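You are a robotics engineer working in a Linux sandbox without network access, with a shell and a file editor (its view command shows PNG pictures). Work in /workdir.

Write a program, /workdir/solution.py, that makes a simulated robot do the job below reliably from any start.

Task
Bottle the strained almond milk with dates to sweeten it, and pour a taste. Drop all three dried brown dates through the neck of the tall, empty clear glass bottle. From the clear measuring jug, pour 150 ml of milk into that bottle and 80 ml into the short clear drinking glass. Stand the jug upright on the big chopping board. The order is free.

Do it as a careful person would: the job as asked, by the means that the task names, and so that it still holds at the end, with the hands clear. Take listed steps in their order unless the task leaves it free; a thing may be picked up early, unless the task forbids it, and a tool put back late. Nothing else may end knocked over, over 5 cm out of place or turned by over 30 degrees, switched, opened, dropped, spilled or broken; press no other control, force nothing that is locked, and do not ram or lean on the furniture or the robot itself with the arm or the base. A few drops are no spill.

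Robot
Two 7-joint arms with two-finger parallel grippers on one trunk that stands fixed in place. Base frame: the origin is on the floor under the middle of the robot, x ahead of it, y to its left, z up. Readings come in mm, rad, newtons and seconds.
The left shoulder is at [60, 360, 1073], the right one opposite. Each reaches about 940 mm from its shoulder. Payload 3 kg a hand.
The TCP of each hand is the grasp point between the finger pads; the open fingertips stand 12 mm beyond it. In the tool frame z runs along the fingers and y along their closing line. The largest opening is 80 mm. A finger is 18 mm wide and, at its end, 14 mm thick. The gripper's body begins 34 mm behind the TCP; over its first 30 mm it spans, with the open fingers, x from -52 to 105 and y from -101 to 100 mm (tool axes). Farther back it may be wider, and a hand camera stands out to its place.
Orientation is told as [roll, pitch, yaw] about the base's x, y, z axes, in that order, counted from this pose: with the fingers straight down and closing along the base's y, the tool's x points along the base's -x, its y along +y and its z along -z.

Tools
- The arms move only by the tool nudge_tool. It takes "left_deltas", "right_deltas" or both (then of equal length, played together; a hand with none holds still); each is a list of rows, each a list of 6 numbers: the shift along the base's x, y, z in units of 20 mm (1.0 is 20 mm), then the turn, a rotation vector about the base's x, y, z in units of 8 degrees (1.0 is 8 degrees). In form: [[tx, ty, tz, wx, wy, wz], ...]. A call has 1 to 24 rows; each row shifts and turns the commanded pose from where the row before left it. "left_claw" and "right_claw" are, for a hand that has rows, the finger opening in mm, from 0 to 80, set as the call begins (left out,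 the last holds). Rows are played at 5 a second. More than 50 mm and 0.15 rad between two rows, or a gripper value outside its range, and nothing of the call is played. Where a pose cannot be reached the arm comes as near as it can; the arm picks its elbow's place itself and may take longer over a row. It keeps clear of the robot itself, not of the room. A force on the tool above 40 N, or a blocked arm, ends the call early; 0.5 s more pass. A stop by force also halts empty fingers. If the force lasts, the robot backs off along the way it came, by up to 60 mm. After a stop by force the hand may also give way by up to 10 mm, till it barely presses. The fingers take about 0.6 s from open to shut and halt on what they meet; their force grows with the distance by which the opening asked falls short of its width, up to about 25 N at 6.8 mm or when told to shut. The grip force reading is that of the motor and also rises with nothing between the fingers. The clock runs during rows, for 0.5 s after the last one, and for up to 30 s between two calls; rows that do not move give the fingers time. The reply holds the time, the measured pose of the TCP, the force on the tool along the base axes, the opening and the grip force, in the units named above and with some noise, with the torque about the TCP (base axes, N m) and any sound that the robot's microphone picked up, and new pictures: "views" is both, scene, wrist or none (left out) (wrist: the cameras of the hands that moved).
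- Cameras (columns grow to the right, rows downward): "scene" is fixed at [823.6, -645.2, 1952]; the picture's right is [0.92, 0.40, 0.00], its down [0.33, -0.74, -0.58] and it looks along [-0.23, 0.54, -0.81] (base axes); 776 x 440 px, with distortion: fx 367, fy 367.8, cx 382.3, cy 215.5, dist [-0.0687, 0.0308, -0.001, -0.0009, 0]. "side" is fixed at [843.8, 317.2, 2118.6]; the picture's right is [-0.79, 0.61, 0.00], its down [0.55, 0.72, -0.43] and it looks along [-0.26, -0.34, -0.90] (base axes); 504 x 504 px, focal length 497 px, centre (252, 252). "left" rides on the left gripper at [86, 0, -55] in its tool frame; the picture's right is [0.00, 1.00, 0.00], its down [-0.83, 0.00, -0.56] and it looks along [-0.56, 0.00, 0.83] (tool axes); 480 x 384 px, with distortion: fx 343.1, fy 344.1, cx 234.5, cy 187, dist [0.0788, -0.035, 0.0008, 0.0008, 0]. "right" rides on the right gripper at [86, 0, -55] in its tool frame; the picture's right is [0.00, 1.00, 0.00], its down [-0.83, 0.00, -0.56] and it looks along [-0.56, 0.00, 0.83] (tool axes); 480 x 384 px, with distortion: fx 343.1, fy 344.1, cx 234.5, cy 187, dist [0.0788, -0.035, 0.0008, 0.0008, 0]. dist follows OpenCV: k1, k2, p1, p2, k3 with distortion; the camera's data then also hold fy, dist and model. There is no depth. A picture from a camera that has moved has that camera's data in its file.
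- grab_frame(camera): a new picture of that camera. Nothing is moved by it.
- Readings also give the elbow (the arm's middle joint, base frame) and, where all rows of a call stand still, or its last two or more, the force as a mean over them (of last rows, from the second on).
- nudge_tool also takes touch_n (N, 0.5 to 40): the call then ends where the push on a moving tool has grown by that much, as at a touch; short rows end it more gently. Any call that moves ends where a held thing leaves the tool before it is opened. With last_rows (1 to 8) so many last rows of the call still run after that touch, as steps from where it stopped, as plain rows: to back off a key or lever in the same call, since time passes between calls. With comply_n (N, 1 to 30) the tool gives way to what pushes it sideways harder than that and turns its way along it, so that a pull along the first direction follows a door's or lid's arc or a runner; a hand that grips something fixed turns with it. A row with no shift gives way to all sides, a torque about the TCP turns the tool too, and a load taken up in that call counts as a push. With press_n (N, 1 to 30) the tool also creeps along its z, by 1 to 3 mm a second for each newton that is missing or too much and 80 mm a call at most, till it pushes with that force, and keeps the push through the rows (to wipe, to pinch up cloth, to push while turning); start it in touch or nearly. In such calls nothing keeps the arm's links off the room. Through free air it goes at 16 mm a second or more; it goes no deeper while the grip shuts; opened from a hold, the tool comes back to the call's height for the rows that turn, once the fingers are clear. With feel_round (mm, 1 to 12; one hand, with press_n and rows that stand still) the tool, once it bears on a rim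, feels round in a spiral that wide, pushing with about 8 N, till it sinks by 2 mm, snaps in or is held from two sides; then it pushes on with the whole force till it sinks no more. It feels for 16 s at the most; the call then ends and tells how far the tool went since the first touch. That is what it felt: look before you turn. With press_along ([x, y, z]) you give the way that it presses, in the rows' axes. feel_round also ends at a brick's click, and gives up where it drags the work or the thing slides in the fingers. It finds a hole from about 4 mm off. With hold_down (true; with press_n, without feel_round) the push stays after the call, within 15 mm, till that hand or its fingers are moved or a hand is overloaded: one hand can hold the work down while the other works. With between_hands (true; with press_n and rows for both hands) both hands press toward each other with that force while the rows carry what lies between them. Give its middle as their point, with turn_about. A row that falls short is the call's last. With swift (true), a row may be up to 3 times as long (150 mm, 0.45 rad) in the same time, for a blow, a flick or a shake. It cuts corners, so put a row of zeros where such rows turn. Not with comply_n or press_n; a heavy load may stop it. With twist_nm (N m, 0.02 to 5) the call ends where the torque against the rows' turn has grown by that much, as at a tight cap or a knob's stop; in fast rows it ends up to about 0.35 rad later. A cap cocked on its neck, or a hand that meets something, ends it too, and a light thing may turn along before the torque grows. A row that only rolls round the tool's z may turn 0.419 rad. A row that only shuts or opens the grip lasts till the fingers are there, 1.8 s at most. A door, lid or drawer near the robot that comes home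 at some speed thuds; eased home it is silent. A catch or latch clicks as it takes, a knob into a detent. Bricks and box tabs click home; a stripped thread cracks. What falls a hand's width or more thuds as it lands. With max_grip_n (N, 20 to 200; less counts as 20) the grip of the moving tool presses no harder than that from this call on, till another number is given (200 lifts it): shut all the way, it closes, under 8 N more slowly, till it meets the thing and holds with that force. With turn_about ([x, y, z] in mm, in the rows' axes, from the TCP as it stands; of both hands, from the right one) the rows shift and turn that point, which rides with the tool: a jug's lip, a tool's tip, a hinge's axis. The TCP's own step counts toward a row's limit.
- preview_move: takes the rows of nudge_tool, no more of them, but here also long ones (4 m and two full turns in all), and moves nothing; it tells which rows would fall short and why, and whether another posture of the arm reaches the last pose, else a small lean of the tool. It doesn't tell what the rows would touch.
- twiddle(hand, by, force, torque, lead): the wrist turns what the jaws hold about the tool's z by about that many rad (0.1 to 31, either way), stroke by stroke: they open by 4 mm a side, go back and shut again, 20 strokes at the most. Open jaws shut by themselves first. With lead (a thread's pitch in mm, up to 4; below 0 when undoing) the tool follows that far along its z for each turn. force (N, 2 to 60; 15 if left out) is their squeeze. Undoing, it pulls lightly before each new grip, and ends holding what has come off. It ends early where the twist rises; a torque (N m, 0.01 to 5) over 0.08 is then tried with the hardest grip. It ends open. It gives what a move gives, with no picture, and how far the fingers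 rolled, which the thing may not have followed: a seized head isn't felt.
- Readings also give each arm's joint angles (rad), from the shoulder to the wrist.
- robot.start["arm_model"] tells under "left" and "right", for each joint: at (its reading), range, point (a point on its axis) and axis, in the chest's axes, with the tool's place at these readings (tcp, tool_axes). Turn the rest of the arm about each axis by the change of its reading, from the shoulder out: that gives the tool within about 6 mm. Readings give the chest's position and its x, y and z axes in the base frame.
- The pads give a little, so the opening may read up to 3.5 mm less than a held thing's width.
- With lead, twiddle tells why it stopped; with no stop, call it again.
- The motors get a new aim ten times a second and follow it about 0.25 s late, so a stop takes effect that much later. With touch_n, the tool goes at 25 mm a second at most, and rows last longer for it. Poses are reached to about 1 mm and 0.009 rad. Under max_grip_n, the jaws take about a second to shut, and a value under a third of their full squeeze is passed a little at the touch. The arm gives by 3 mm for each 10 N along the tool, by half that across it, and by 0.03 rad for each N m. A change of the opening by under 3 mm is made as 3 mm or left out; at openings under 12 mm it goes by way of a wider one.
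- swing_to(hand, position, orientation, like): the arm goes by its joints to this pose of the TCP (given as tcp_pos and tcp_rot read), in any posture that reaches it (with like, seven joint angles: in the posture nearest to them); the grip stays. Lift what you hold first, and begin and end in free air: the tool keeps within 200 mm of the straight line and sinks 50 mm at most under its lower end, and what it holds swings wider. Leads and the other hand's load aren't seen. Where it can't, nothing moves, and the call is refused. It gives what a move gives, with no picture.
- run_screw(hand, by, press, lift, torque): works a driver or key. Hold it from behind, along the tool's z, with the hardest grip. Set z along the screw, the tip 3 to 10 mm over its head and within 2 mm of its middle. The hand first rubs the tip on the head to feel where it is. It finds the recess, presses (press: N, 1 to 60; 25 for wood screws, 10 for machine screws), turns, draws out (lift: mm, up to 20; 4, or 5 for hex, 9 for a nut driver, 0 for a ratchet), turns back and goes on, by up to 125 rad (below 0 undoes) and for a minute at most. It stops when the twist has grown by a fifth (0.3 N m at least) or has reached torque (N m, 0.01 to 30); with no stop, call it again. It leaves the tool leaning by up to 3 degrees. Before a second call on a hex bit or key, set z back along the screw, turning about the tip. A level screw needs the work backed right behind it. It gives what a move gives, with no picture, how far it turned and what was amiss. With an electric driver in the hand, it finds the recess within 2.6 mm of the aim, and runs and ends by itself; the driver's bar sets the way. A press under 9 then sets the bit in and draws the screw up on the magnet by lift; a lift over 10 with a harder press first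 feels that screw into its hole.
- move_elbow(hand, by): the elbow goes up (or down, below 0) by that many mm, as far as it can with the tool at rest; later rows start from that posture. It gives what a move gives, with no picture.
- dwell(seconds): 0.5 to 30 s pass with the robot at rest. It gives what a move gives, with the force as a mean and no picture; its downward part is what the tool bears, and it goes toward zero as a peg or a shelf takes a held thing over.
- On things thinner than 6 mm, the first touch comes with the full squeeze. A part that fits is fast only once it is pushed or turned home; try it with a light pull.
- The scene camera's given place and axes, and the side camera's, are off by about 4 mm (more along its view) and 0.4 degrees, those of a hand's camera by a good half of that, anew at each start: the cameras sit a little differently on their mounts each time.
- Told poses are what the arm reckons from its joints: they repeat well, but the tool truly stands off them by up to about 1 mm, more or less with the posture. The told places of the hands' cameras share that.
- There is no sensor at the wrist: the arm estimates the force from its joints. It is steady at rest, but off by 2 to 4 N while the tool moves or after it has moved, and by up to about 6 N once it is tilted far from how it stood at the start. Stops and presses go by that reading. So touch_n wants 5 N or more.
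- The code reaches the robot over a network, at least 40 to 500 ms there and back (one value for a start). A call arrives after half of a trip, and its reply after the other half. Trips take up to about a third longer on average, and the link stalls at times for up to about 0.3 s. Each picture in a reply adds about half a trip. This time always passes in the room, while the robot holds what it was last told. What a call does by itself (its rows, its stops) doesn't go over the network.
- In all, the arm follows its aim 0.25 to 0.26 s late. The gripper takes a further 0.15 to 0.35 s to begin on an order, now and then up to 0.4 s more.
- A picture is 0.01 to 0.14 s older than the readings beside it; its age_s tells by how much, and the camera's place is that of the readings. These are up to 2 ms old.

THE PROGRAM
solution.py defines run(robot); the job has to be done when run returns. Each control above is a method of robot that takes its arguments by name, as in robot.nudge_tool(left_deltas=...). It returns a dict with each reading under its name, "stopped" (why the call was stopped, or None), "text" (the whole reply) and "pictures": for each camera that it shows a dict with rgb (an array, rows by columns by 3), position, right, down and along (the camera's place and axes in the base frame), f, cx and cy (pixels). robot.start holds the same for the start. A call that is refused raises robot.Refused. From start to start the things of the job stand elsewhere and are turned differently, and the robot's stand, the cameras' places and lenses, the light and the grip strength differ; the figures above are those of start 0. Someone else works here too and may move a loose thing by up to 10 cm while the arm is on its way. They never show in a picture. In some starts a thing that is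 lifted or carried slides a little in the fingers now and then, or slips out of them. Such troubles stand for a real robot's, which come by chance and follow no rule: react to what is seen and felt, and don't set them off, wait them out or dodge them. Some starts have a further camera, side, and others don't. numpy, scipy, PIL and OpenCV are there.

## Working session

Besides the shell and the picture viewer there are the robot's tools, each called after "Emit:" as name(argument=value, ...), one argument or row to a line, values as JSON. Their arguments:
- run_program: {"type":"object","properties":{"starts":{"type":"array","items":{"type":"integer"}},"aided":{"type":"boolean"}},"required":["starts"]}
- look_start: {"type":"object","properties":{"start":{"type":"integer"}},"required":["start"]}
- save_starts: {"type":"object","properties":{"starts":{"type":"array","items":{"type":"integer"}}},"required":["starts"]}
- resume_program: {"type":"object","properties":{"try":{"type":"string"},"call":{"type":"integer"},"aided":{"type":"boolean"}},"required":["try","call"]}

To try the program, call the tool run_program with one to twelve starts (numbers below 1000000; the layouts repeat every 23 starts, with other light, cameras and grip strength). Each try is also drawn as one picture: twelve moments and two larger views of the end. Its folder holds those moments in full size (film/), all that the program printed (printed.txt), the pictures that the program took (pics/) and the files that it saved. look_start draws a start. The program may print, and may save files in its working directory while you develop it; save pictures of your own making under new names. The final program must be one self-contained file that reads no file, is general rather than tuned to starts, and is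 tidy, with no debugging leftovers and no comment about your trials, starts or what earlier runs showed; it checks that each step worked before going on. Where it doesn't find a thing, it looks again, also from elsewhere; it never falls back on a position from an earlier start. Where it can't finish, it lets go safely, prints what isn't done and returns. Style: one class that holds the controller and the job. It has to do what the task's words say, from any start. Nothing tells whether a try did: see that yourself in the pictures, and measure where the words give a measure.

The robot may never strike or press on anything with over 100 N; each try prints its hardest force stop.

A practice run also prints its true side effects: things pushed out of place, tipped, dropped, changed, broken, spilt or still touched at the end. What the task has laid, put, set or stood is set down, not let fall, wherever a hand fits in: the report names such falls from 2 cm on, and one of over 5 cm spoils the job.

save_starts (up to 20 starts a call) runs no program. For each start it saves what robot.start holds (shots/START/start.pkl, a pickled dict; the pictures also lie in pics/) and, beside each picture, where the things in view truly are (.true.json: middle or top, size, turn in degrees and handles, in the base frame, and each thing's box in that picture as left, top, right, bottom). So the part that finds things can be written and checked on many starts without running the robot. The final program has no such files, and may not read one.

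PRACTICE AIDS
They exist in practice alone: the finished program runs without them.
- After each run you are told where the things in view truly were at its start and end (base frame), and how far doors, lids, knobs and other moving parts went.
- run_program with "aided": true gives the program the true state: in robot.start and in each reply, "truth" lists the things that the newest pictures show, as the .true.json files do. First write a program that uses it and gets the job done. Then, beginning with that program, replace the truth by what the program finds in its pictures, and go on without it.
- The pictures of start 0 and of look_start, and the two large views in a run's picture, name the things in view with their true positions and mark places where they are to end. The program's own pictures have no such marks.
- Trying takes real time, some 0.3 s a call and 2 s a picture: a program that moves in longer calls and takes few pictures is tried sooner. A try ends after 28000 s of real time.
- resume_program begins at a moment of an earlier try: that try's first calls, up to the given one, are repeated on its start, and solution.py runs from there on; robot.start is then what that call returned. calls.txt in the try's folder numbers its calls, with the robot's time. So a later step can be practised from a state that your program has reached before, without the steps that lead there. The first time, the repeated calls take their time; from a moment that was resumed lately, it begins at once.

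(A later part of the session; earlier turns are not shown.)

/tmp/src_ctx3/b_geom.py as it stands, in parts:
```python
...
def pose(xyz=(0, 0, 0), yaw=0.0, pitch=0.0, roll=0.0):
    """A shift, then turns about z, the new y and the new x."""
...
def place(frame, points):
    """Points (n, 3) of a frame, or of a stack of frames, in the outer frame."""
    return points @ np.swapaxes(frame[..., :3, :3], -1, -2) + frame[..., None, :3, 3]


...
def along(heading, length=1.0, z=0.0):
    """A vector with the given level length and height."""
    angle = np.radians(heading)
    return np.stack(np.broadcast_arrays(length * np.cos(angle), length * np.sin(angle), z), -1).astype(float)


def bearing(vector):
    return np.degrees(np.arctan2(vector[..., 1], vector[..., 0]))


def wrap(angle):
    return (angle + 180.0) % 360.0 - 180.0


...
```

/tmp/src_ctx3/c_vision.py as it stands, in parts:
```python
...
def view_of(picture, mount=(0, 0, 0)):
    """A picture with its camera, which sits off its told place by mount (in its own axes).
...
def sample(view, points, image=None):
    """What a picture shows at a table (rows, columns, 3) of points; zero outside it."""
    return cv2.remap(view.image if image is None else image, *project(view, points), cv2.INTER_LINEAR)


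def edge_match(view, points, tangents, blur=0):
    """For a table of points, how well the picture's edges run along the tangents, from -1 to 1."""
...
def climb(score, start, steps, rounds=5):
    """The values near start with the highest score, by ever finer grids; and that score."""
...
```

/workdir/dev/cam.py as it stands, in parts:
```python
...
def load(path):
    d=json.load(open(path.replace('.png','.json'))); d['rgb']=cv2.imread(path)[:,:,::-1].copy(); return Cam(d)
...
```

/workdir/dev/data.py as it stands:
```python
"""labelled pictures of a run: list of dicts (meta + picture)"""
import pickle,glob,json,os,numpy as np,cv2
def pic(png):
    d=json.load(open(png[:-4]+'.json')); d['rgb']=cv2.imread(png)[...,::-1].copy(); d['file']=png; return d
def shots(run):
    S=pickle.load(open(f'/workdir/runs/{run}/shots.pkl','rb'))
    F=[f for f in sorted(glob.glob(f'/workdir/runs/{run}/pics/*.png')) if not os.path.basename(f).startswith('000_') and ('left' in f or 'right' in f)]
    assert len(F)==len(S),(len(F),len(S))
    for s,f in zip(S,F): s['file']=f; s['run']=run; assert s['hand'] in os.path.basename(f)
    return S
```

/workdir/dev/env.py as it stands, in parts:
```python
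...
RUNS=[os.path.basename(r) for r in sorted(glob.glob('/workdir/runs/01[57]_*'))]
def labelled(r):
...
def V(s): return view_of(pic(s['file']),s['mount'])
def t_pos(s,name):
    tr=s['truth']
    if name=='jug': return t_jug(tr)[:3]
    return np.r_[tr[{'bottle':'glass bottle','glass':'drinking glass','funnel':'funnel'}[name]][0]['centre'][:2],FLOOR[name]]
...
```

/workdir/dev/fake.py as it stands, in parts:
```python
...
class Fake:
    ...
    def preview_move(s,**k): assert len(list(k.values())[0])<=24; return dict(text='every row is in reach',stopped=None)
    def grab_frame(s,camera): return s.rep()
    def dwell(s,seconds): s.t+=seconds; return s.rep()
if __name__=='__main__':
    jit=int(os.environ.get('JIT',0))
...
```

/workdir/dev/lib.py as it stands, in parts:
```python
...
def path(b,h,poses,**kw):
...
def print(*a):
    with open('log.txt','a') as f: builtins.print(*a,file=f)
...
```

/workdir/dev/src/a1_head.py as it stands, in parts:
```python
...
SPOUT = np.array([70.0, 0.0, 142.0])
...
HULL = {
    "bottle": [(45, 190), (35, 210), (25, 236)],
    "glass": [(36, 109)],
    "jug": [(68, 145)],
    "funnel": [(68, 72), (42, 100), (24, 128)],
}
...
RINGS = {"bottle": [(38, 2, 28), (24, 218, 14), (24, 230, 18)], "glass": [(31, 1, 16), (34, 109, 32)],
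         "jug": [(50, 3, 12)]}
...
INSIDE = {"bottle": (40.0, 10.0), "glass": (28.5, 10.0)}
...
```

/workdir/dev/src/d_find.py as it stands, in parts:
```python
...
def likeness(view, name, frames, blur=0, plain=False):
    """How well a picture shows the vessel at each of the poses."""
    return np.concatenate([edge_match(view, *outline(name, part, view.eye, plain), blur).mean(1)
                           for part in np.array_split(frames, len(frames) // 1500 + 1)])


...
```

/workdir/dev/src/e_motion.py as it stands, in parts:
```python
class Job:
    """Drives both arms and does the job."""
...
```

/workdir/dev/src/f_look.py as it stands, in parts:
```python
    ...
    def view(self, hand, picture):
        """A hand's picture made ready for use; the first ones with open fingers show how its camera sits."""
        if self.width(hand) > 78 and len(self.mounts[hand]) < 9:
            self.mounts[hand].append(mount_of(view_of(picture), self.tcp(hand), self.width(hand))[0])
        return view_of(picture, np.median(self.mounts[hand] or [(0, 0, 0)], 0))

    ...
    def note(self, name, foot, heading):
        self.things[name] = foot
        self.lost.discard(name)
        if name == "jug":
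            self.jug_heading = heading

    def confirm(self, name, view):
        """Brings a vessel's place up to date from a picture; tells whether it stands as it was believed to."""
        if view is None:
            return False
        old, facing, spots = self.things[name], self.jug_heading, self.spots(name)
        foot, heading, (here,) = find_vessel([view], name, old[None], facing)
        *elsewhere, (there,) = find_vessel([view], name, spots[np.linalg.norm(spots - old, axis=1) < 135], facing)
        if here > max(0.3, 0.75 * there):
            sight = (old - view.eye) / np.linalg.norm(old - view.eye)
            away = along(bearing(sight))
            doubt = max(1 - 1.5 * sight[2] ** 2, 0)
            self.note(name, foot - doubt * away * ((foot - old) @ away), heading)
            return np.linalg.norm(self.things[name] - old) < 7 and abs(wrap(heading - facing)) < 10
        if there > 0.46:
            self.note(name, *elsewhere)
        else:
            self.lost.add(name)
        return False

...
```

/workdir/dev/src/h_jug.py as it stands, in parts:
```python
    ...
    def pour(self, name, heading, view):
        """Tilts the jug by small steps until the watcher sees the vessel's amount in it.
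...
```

View /workdir/dev/v.png

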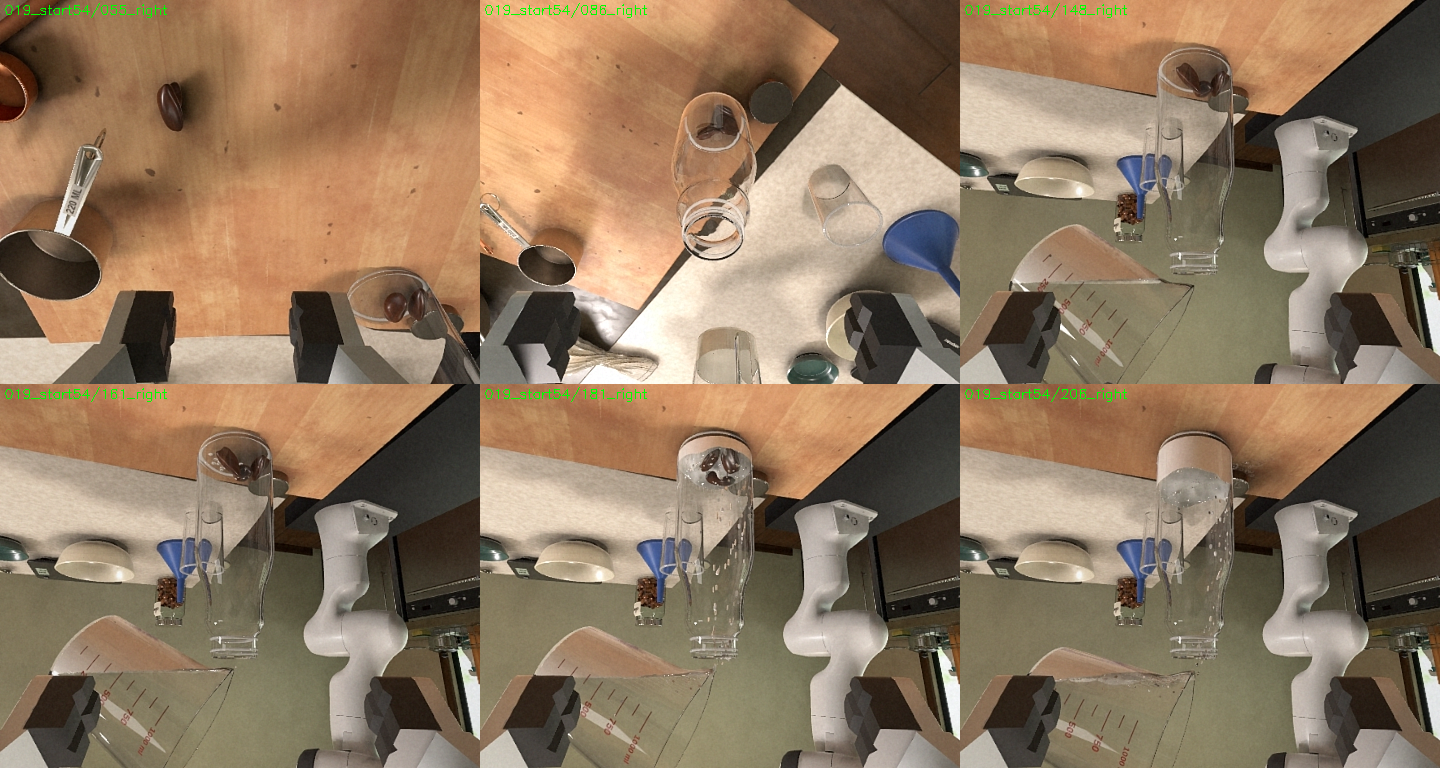

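```bash
cd /workdir/dev; cat > pours.py <<'E'
from env import *
def pours(r):
    P=pickle.load(open(f'/workdir/runs/{r}/pour.pkl','rb'))
    C=[l.split() for l in open(f'/workdir/runs/{r}/calls.txt') if l[0].isdigit()]
    F=[f for f in sorted(glob.glob(f'/workdir/runs/{r}/pics/*.png'),key=lambda f:int(os.path.basename(f).split('_')[0])) if '/000_' not in f]
    G=[int(c[0]) for c in C if c[3]=='grab_frame']; assert len(G)==len(F),(len(G),len(F))
    out=[]
    for name in ('bottle','glass'):
        R=[p for p in P if p['name']==name]
        if not R: continue
        W=[(n,f) for n,f in zip(G,F) if R[0]['watcher'] in f]
        for p in R: p['file']=[f for n,f in W if n<=p['n']][-1]
        k=[f for n,f in W].index(R[0]['file'])
        out.append(dict(run=r,name=name,foot=R[0]['foot'],mount=R[0]['mount'],empty=W[k-1][1],rows=R))
    return out
def unwrap(v,name,foot):
    A,Z=np.meshgrid(np.linspace(-85,85,110),np.arange(70,-10,-.5))
    P=foot+along(bearing(v.eye-foot)+np.degrees(np.arcsin(A/86)),INSIDE[name][0],Z); im=sample(v,P); im=np.clip(im*220/np.percentile(im,97),0,255)[...,::-1].astype(np.uint8).copy()
    for z in range(0,70,10): cv2.line(im,(0,(70-z)*2),(5,(70-z)*2),(0,0,255),1)
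    return im
if __name__=='__main__':
    rows=[]
    for r in sys.argv[2:]:
      for S in pours(r):
        if S['name']!=sys.argv[1]: continue
        R=[p for p in S['rows'] if p['tilt']>(59 if S['name']=='bottle' else 0)]
        R=[R[int(i)] for i in np.linspace(0,len(R)-1,12)]
        ims=[unwrap(view_of(pic(S['empty']),S['mount']),S['name'],S['foot'])]; cv2.putText(ims[0],r[-2:],(8,12),0,0.4,(0,255,0),1)
        for p in R:
            ims.append(unwrap(view_of(pic(p['file']),S['mount']),S['name'],S['foot'])); cv2.putText(ims[-1],f"{p['tilt']:.0f} {p['depth']:.1f}",(8,12),0,0.4,(0,255,0),1)
        rows.append(np.hstack(ims)); print(r,S['foot'])
    cv2.imwrite('v.png',np.vstack(rows))
E
python3 pours.py bottle 019_start5{4,5,6,7,9}
```

```text
019_start54 [518.26 -37.73 920.  ]
019_start55 [588.61  82.57 920.  ]
019_start56 [523.65 -24.62 920.  ]
019_start57 [588.19  31.05 920.  ]
019_start59 [540.18 -19.4  920.  ]
```

View /workdir/dev/v.png

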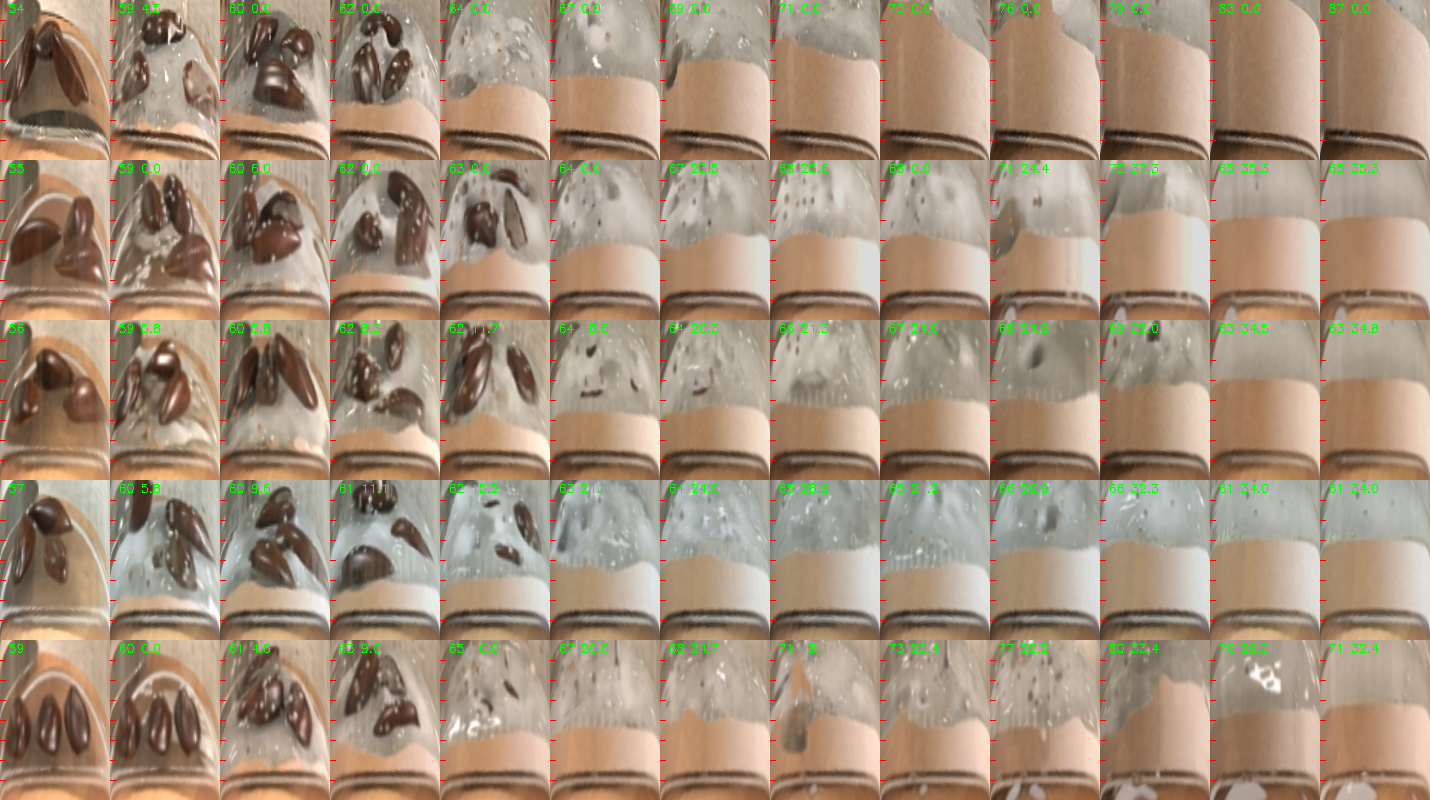

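```bash
cd /workdir/dev; cat > spout.py <<'E'
from pours import *
rows=[]
for r in sys.argv[2:]:
  for S in pours(r):
    if S['name']!=sys.argv[1]: continue
    R=[p for p in S['rows'] if p['tilt']>(60 if S['name']=='bottle' else 68) and not p['calm']]
    R=[R[int(i)] for i in np.linspace(0,len(R)-1,7)]; ims=[]
    for p in R:
        v=view_of(pic(p['file']),S['mount']); M=S['foot']+(0,0,HULL[S['name']][-1][1]); h=bearing(p['jug'][:3,1])-90
        a,z=np.meshgrid(np.arange(-60,40,.5),np.arange(45,-60,-.5)); im=sample(v,M+along(h,a,z)); im=np.clip(im*230/np.percentile(im,99),0,255)[...,::-1].astype(np.uint8).copy()
        sp=place(p['jug'],SPOUT[None])[0]-M; cv2.circle(im,(int((sp@along(h)+60)*2),int((45-sp[2])*2)),2,(0,0,255),-1); cv2.circle(im,(120,90),2,(255,0,0),-1)
        cv2.putText(im,f"{r[-2:]} {p['tilt']:.0f} {p['depth']:.1f}",(8,12),0,0.4,(0,255,0),1); ims.append(im)
    print(r,'heading',round(h),'view',round(bearing(M-v.eye))); rows.append(np.hstack(ims))
cv2.imwrite('v.png',np.vstack(rows))
E
python3 spout.py bottle 019_start5{4,5,6,7,9}; grep -hE "confirm bottle|refit|true" ../runs/019_start59/log.txt | sed 's/array//g' | cut -c1-420;  grep -hE "confirm bottle|refit" ../runs/019_start54/log.txt; grep -h "tilt" ../runs/019_start59/log.txt | awk 'NR%4==0' | cut -c1-130
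```

```text
019_start54 heading -150 view 111
019_start55 heading -135 view 110
019_start56 heading -150 view 110
019_start57 heading -135 view 110
019_start59 heading -135 view 110
   [17] confirm bottle True [538.62 -21.19 920.  ] shift [-1.25  0.31]  
   [21] confirm bottle True [538.31 -20.25 920.  ] shift [-0.31  0.94]  
   [34] confirm bottle True [538.94 -21.19 920.  ] shift [ 0.62 -0.94]  
   [38] confirm bottle True [538.31 -20.56 920.  ] shift [-0.62  0.62]  
   [51] confirm bottle True [538.31 -20.56 920.  ] shift [0. 0.]  
   [55] confirm bottle True [538.63 -21.5  920.  ] shift [ 0.31 -0.94]  
   [80] confirm bottle True [538.94 -21.81 920.  ] shift [ 0.31 -0.31]  
   [87] confirm bottle True [540.96 -19.6  920.  ] shift [2.02 2.21]  
   held refit (([-0.75,  0.  ,  2.88]), np.float64(1.052170189857483))
   [91] confirm bottle True [540.18 -19.4  920.  ] shift [-0.78  0.2 ]  
   [17] confirm bottle True [524.  -42.5 920. ] shift [-1.88  1.25]  
   [21] confirm bottle True [524.  -42.5 920. ] shift [0. 0.]  
   [34] confirm bottle True [524.  -42.5 920. ] shift [0. 0.]  
   [38] confirm bottle True [524.   -41.56 920.  ] shift [0.   0.94]  
   [51] confirm bottle True [524.   -42.19 920.  ] shift [ 0.   -0.62]  
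   [55] confirm bottle True [524.31 -41.88 920.  ] shift [0.31 0.31]  
   [69] confirm bottle True [525.25 -43.44 920.  ] shift [ 0.94 -1.56]  
   [76] confirm bottle True [521.38 -41.29 920.  ] shift [-3.87  2.15]  
   held refit (array([-1.  ,  1.25,  8.12]), np.float64(0.9361464012145996))
   [80] confirm bottle True [518.26 -37.73 920.  ] shift [-3.12  3.55]  
   [103 t=159.7] bottle tilt 46.2 depth 0.0 model 5.2 excess 24 poured 16 calm 0 held [-1.5 -0.8 -0.5] 0.42
   [115 t=168.6] bottle tilt 49.6 depth 0.0 model 5.0 excess 24 poured 16 calm 0 held [ 0.2 -1.2 -0.1] 0.43
   [127 t=177.7] bottle tilt 52.8 depth 0.0 model 5.1 excess 24 poured 16 calm 0 held [-0.2 -2.8 -1.2] 0.39
   [139 t=186.8] bottle tilt 56.1 depth 0.0 model 5.1 excess 24 poured 16 calm 0 held [ 0.  -0.5 -0.4] 0.39
   [151 t=195.8] bottle tilt 59.6 depth 0.0 model 5.1 excess 24 poured 16 calm 0 held [-1.2 -1.  -0.6] 0.37
   [163 t=204.8] bottle tilt 62.5 depth 8.2 model 9.6 excess 23 poured 39 calm 0 held [-0.5 -1.  -0.6] 0.38
   [175 t=213.8] bottle tilt 65.3 depth 19.7 model 18.5 excess 23 poured 84 calm 0 held [-1.  -1.5 -0.9] 0.37
   [187 t=222.7] bottle tilt 68.4 depth 24.7 model 25.2 excess 23 poured 119 calm 0 held [ 0.2 -1.2 -1.1] 0.33
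   [199 t=232.2] bottle tilt 71.8 depth 20.3 model 20.6 excess 23 poured 95 calm 0 held [ 1.  -0.2 -0.9] 0.34
   [211 t=242.2] bottle tilt 77.0 depth 22.2 model 28.0 excess 21 poured 133 calm 0 held [ 1.8 -2.  -0.1] 0.32
   [223 t=252.6] bottle tilt 73.5 depth 29.0 model 29.9 excess -27 poured 142 calm 0 held [ 0.2 -0.5 -0.5] 0.31
   [235 t=263.3] bottle tilt 70.6 depth 32.4 model 32.5 excess -66 poured 156 calm 1 held [ 0.8 -0.5 -1.1] 0.3
```

View /workdir/dev/v.png

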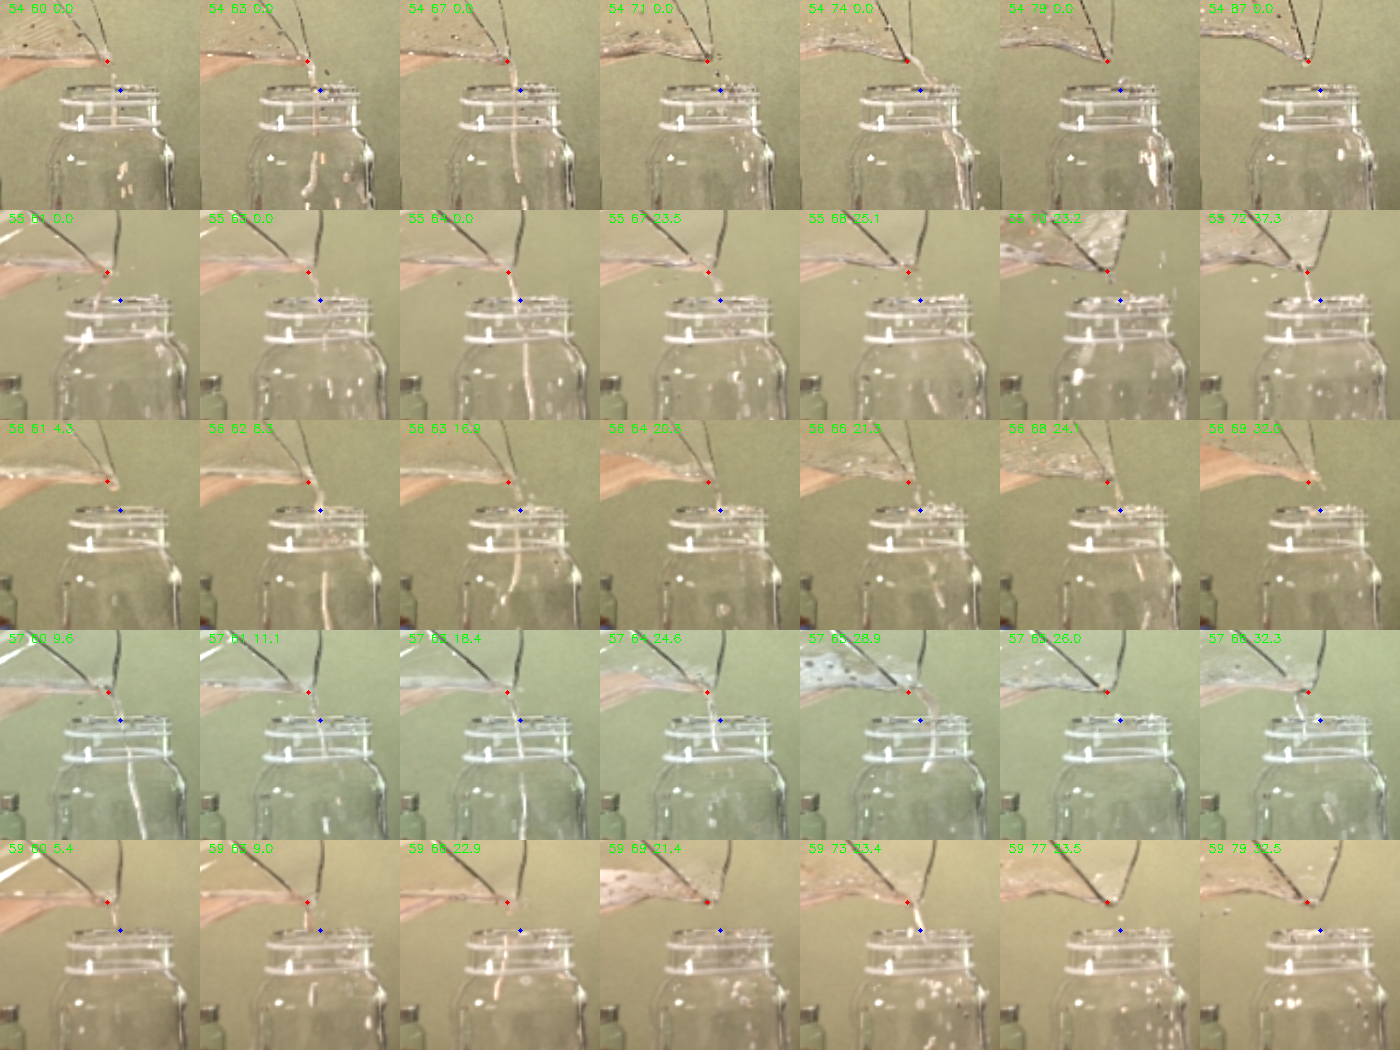

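```bash
cd /workdir/dev; cat > seq.py <<'E'
from pours import *
S=pours(sys.argv[1])[int(sys.argv[2])]; R=S['rows'][int(sys.argv[3]):int(sys.argv[4])]; ims=[]
for p in R:
    v=view_of(pic(p['file']),S['mount']); M=S['foot']+(0,0,HULL[S['name']][-1][1]); h=bearing(p['jug'][:3,1])-90
    a,z=np.meshgrid(np.arange(-190,50,.7),np.arange(80,-110,-.7)); im=sample(v,M+along(h,a,z)); im=np.clip(im*230/np.percentile(im,99),0,255)[...,::-1].astype(np.uint8).copy()
    cv2.putText(im,f"{p['t']} {p['tilt']:.1f} {p['depth']:.1f}",(8,12),0,0.45,(0,255,0),1); ims.append(im)
while len(ims)%4: ims.append(0*ims[0])
cv2.imwrite('v.png',np.vstack([np.hstack(ims[i:i+4]) for i in range(0,len(ims),4)]))
E
python3 seq.py 019_start59 0 26 42
```

```text
(no output)
```

View /workdir/dev/v.png

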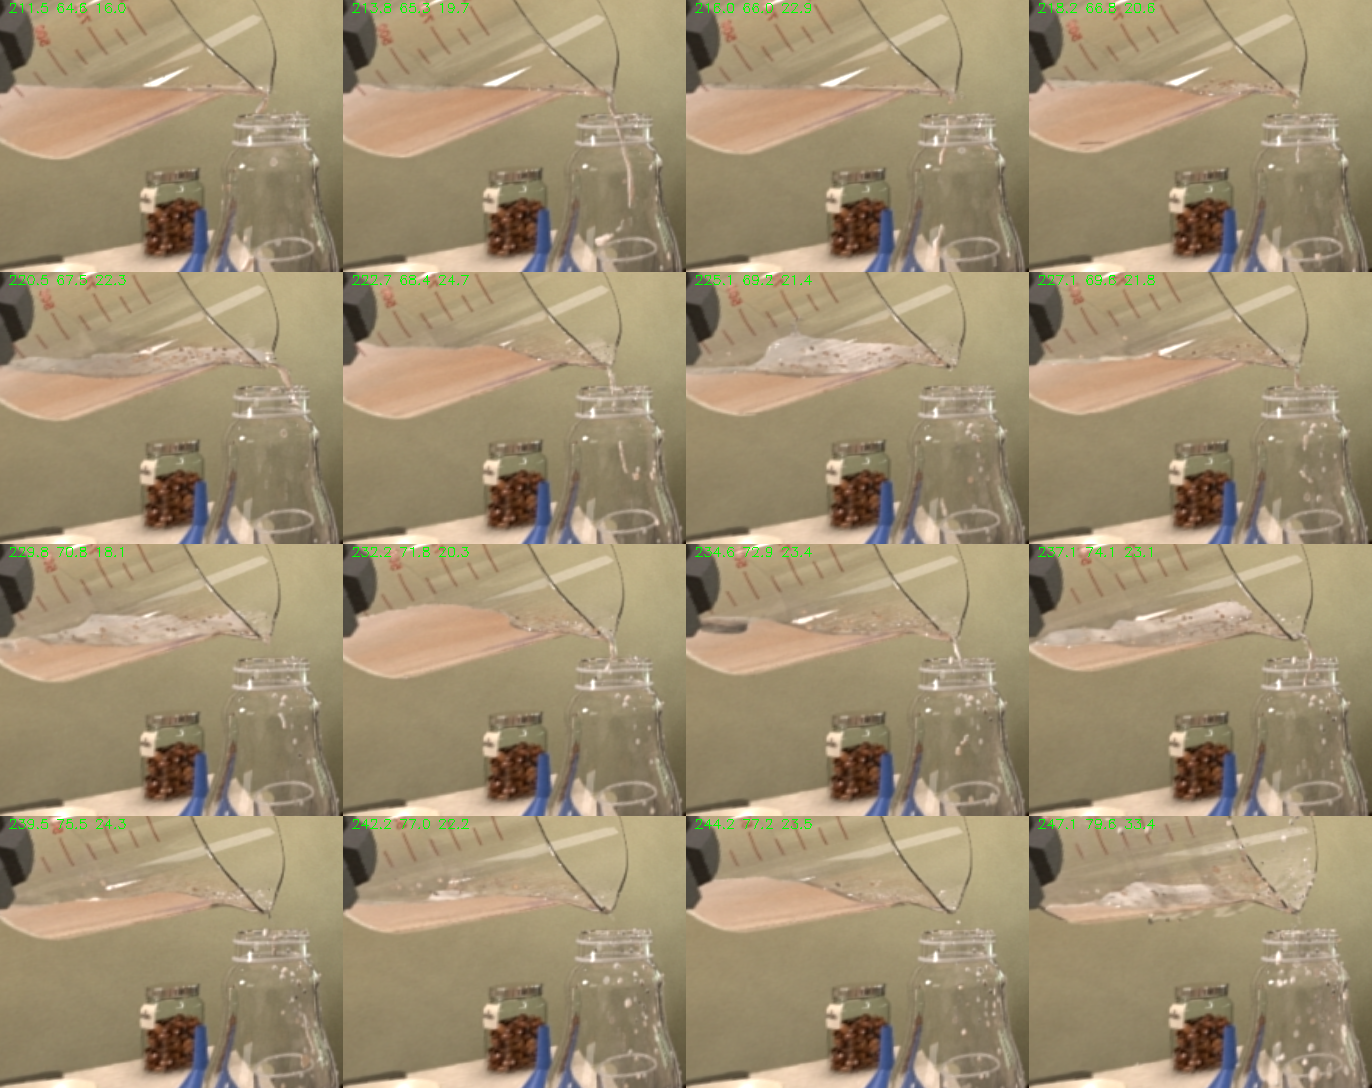

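```bash
cd /workdir/dev; cat > seq2.py <<'E'
from pours import *
rows=[]
for r in sys.argv[2:]:
  for S in pours(r):
    if S['name']!=sys.argv[1]: continue
    R=S['rows'][-16:] if r[-2:]!='57' or S['name']=='bottle' else S['rows'][6:22]; ims=[]
    for p in R:
        v=view_of(pic(p['file']),S['mount']); M=place(p['jug'],SPOUT[None])[0]; h=bearing(p['jug'][:3,1])-90
        a,z=np.meshgrid(np.arange(-150,25,1.),np.arange(40,-55,-1.)); im=sample(v,M+along(h,a,z)); im=np.clip(im*230/np.percentile(im,99),0,255)[...,::-1].astype(np.uint8).copy()
        cv2.putText(im,f"{r[-2:]} {p['tilt']:.1f} {p['depth']:.1f}",(8,12),0,0.4,(0,255,0),1); ims.append(im)
    rows+=[np.hstack(ims[:8]),np.hstack(ims[8:])]
cv2.imwrite('v.png' if sys.argv[1]=='bottle' else 'v2.png',np.vstack(rows))
E
python3 seq2.py bottle 019_start5{5,6,7}; python3 seq2.py glass 019_start5{5,6,7}; python3 -c "
import cv2,numpy as np
cv2.imwrite('v.png',np.vstack([cv2.imread('v.png'),cv2.imread('v2.png')]))"
```

```text
(no output)
```

View /workdir/dev/v.png

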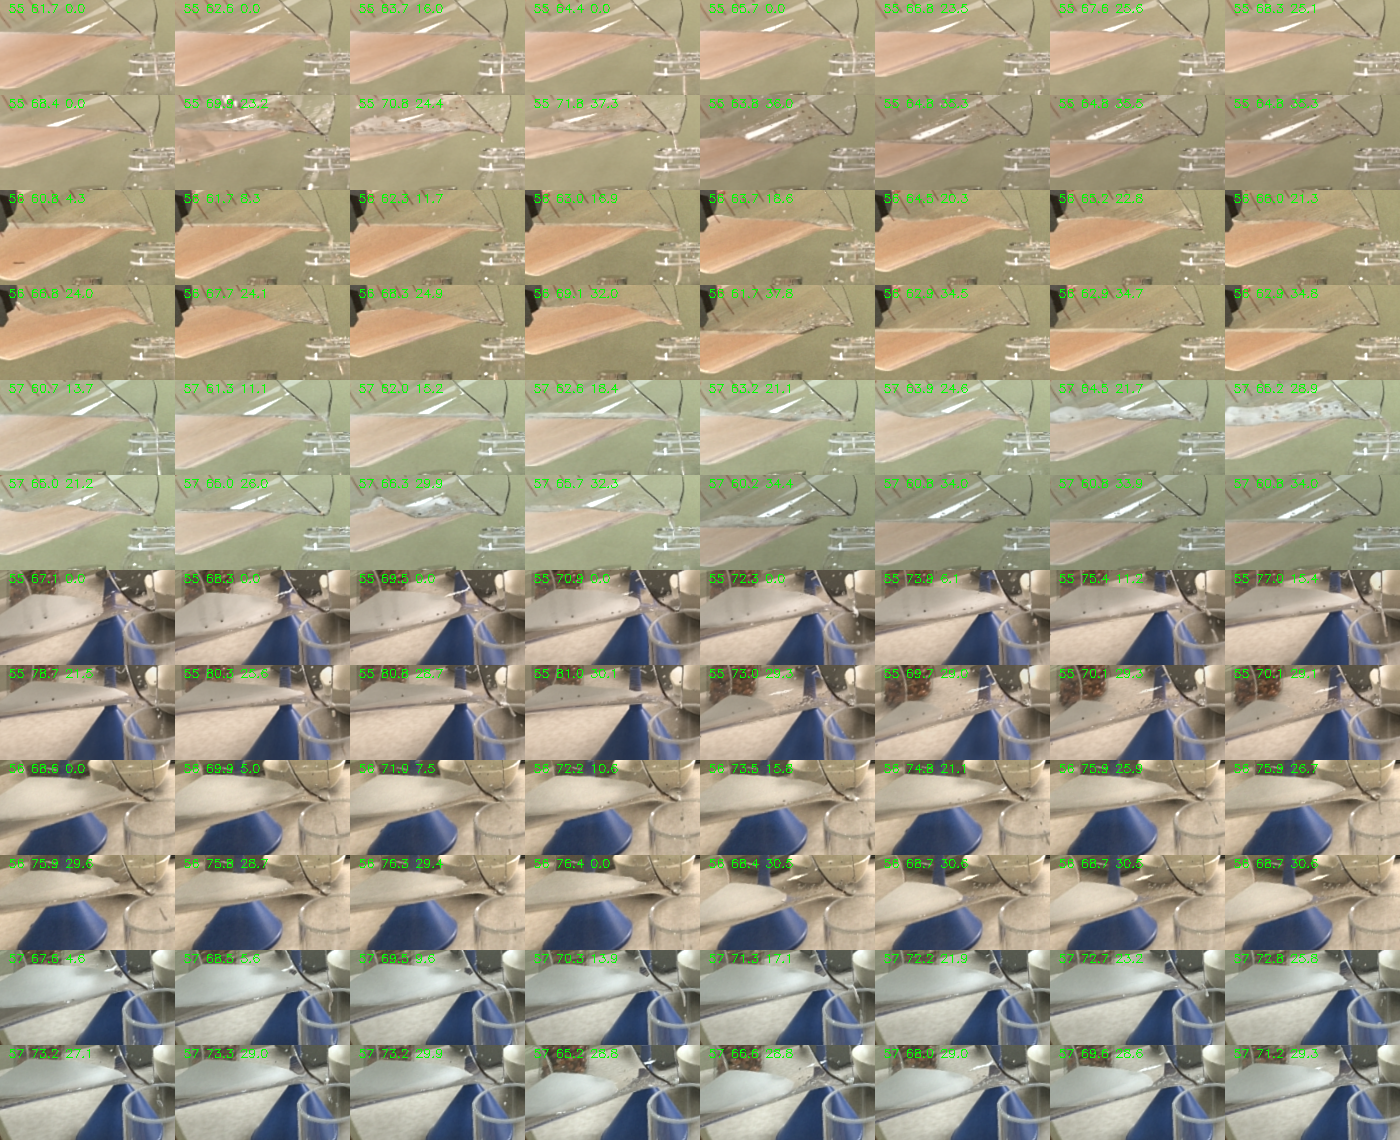

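```bash
cd /workdir/dev
cat > t22.py <<'E'
from env import *
from pours import pours
sets={'low':[], 'drop':[], 'steep':[]}
for r in RUNS:
    for s in labelled(r):
        if s['note']=='bottle over': sets['low'].append((s,t_pos(s,'bottle')))
        elif s['tag'].startswith('look_from/look_at/drop') and len(sets['drop'])<24 and hash(s['file'])%3==0: sets['drop'].append((s,t_pos(s,'bottle')))
        elif s['tag'].startswith('look_from/look_at/bring') and not s['note'] and np.linalg.norm(np.cross(t_pos(s,'bottle')+(0,0,166)-V(s).eye,V(s).axes[2]))<20: sets['steep'].append((s,t_pos(s,'bottle')))
ims=[]
for k,L in sets.items():
    row=[]
    for (r0,r1,z0,z1) in ((32,48,-6,20),(14,30,212,238)):
      for part in (0,180):
        tot=0
        for s,p in L:
            v=V(s); R,Z=np.meshgrid(np.arange(r0,r1,.5),np.arange(z1,z0,-.5)); a=bearing(v.eye-p)+part+np.linspace(-75,75,25)
            P=p+along(a,R.reshape(-1,1),Z.reshape(-1,1)); T=np.broadcast_to(along(a+90),P.shape)
            tot=tot+edge_match(v,P,T).mean(1).reshape(R.shape)/len(L)
        i=np.unravel_index(tot.argmax(),tot.shape); print(k,len(L),'far' if part else 'near',R[i],Z[i],round(tot.max(),2))
        row.append(cv2.resize(np.clip(tot*280,0,255).astype(np.uint8),None,fx=5,fy=5,interpolation=cv2.INTER_NEAREST))
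    ims.append(np.hstack(row))
cv2.imwrite('v.png',cv2.applyColorMap(np.hstack(ims[::2]),cv2.COLORMAP_JET))
E
timeout 300 python3 t22.py
```

```text
low 12 near 43.0 4.5 0.84
low 12 far 41.5 16.0 0.51
low 12 near 14.0 230.0 0.76
low 12 far 18.0 228.0 0.74
drop 20 near 40.0 7.0 0.81
drop 20 far 35.5 7.0 0.85
drop 20 near 23.5 218.0 0.83
drop 20 far 19.0 231.0 0.84
steep 25 near 44.0 6.0 0.87
steep 25 far 33.0 19.0 0.67
steep 25 near 24.0 218.5 0.8
steep 25 far 22.0 234.5 0.93
```

View /workdir/dev/v.png

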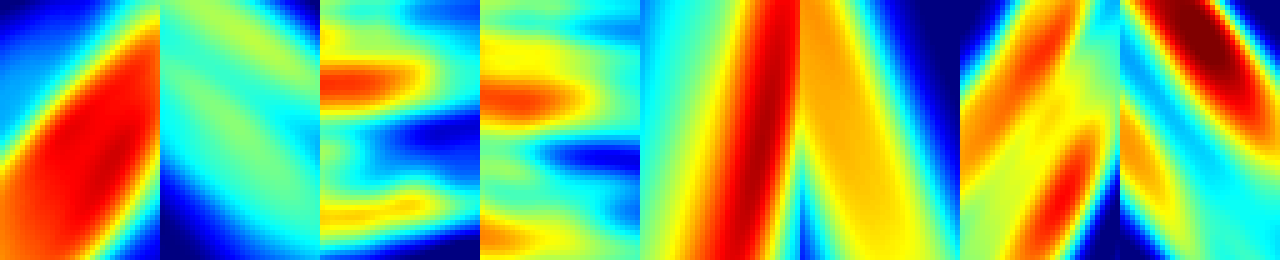

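```bash
cd /workdir/dev; python3 - <<'E'
def sub(f,a,b):
    s=open(f).read(); assert s.count(a)==1,(f,a,s.count(a)); open(f,'w').write(s.replace(a,b))
sub('/workdir/dev/src/f_look.py','''            sight = (old - view.eye) / np.linalg.norm(old - view.eye)
            away = along(bearing(sight))
            doubt = max(1 - 1.5 * sight[2] ** 2, 0)
            self.note(name, foot - doubt * away * ((foot - old) @ away), heading)
            return np.linalg.norm(self.things[name] - old) < 7 and abs(wrap(heading - facing)) < 10
''','''            sight = old - view.eye
            if -sight[2] < np.linalg.norm(sight[:2]):
                # From low down, only a sideways shift can be measured well.
                side = along(bearing(sight) + 90)
                foot = old + side * climb(lambda rows: likeness(view, name, pose(old + rows * side, heading)), [0], [3])[0]
            self.note(name, foot, heading)
            return np.linalg.norm(foot - old) < 7 and abs(wrap(heading - facing)) < 10
''')
E
cat > t23.py <<'E'
from pours import *
from t21b import job
T={54:(525,-43),55:(589,78),56:(526,-28),57:(589,28),59:(539,-22)}
rng=np.random.default_rng(0)
def test(v,name,p,tag):
    E=[]
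    for k in range(4):
        j=Job.__new__(Job); j.board=pose((p[0],p[1]+(0 if name=='bottle' else -600),920)); j.things={name:p+np.r_[rng.normal(size=2)*2,0]}; j.lost=set(RINGS)-{name}; j.holder=None; j.jug_heading=0
        ok=j.confirm(name,v); E.append((pose(yaw=-bearing(p-v.eye))[:3,:3]@(j.things[name]-p))[1] if ok else 99)
    s=p-v.eye; print(tag,name,'dip %.0f'%np.degrees(np.arctan2(-s[2],np.hypot(*s[:2]))),np.round(E,1))
for n in T:
    S=pours(f'019_start{n}')[0]; test(view_of(pic(S['empty']),S['mount']),'bottle',np.r_[T[n],920.],n)
for r in RUNS[12:]:
    for s in labelled(r):
        if s['note'].endswith('over'): name=s['note'].split()[0]; test(V(s),name,t_pos(s,name),r[-2:])
E
echo "job=None" > t21b.py; timeout 300 python3 t23.py
```

```text
54 bottle dip 35 [4.7 4.7 4.7 1.2]
55 bottle dip 35 [-1.6 -1.9 -2.  -1.7]
56 bottle dip 35 [-0.8  0.2  0.3  0.3]
57 bottle dip 35 [-1.6 -1.7 -1.5 -1.5]
59 bottle dip 36 [-0.3 -0.3 -0.4 -1.6]
23 bottle dip 35 [-0.2 -0.4 -0.5 -0.2]
23 glass dip 41 [-0.7 -0.5 -0.6 -0.4]
26 bottle dip 35 [-0.2 -0.3 -0.2 -0.4]
26 glass dip 41 [1.  1.2 1.3 1.1]
31 bottle dip 35 [ 0.6  0.7 -0.1  0. ]
31 glass dip 41 [-1.4 -1.4 -1.5 -1.4]
33 bottle dip 36 [ 0.7  0.6 -0.   0.3]
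33 glass dip 42 [-3.2 -3.4 -3.1 -3.3]
34 bottle dip 36 [-1.  -1.  -0.9 -1. ]
34 glass dip 42 [0.7 0.8 0.8 0.9]
36 bottle dip 35 [-0.9 -1.6 -1.3 -0.9]
36 glass dip 42 [-1.4 -1.  -0.2 -0.5]
39 bottle dip 35 [-1.  -1.3 -0.9 -1. ]
39 glass dip 42 [0.4 0.4 0.3 0.3]
41 bottle dip 36 [1.  1.4 1.  1.4]
41 glass dip 34 [0.3 0.4 0.3 0.4]
44 bottle dip 36 [-0.6 -0.6 -0.6 -0.6]
44 glass dip 42 [ 0.  -0.1 -0.1  0.1]
47 bottle dip 35 [-0.7 -0.6 -0.8 -1.1]
47 glass dip 41 [0.6 0.7 0.9 0.7]
51 glass dip 36 [1.2 2.4 2.1 1.2]
51 bottle dip 35 [-0.5 -0.6 -0.7 -0.6]
53 bottle dip 35 [-0.9  1.1 -0.6 -1.1]
53 glass dip 42 [-0.4 -0.5 -0.6 -0.2]
```

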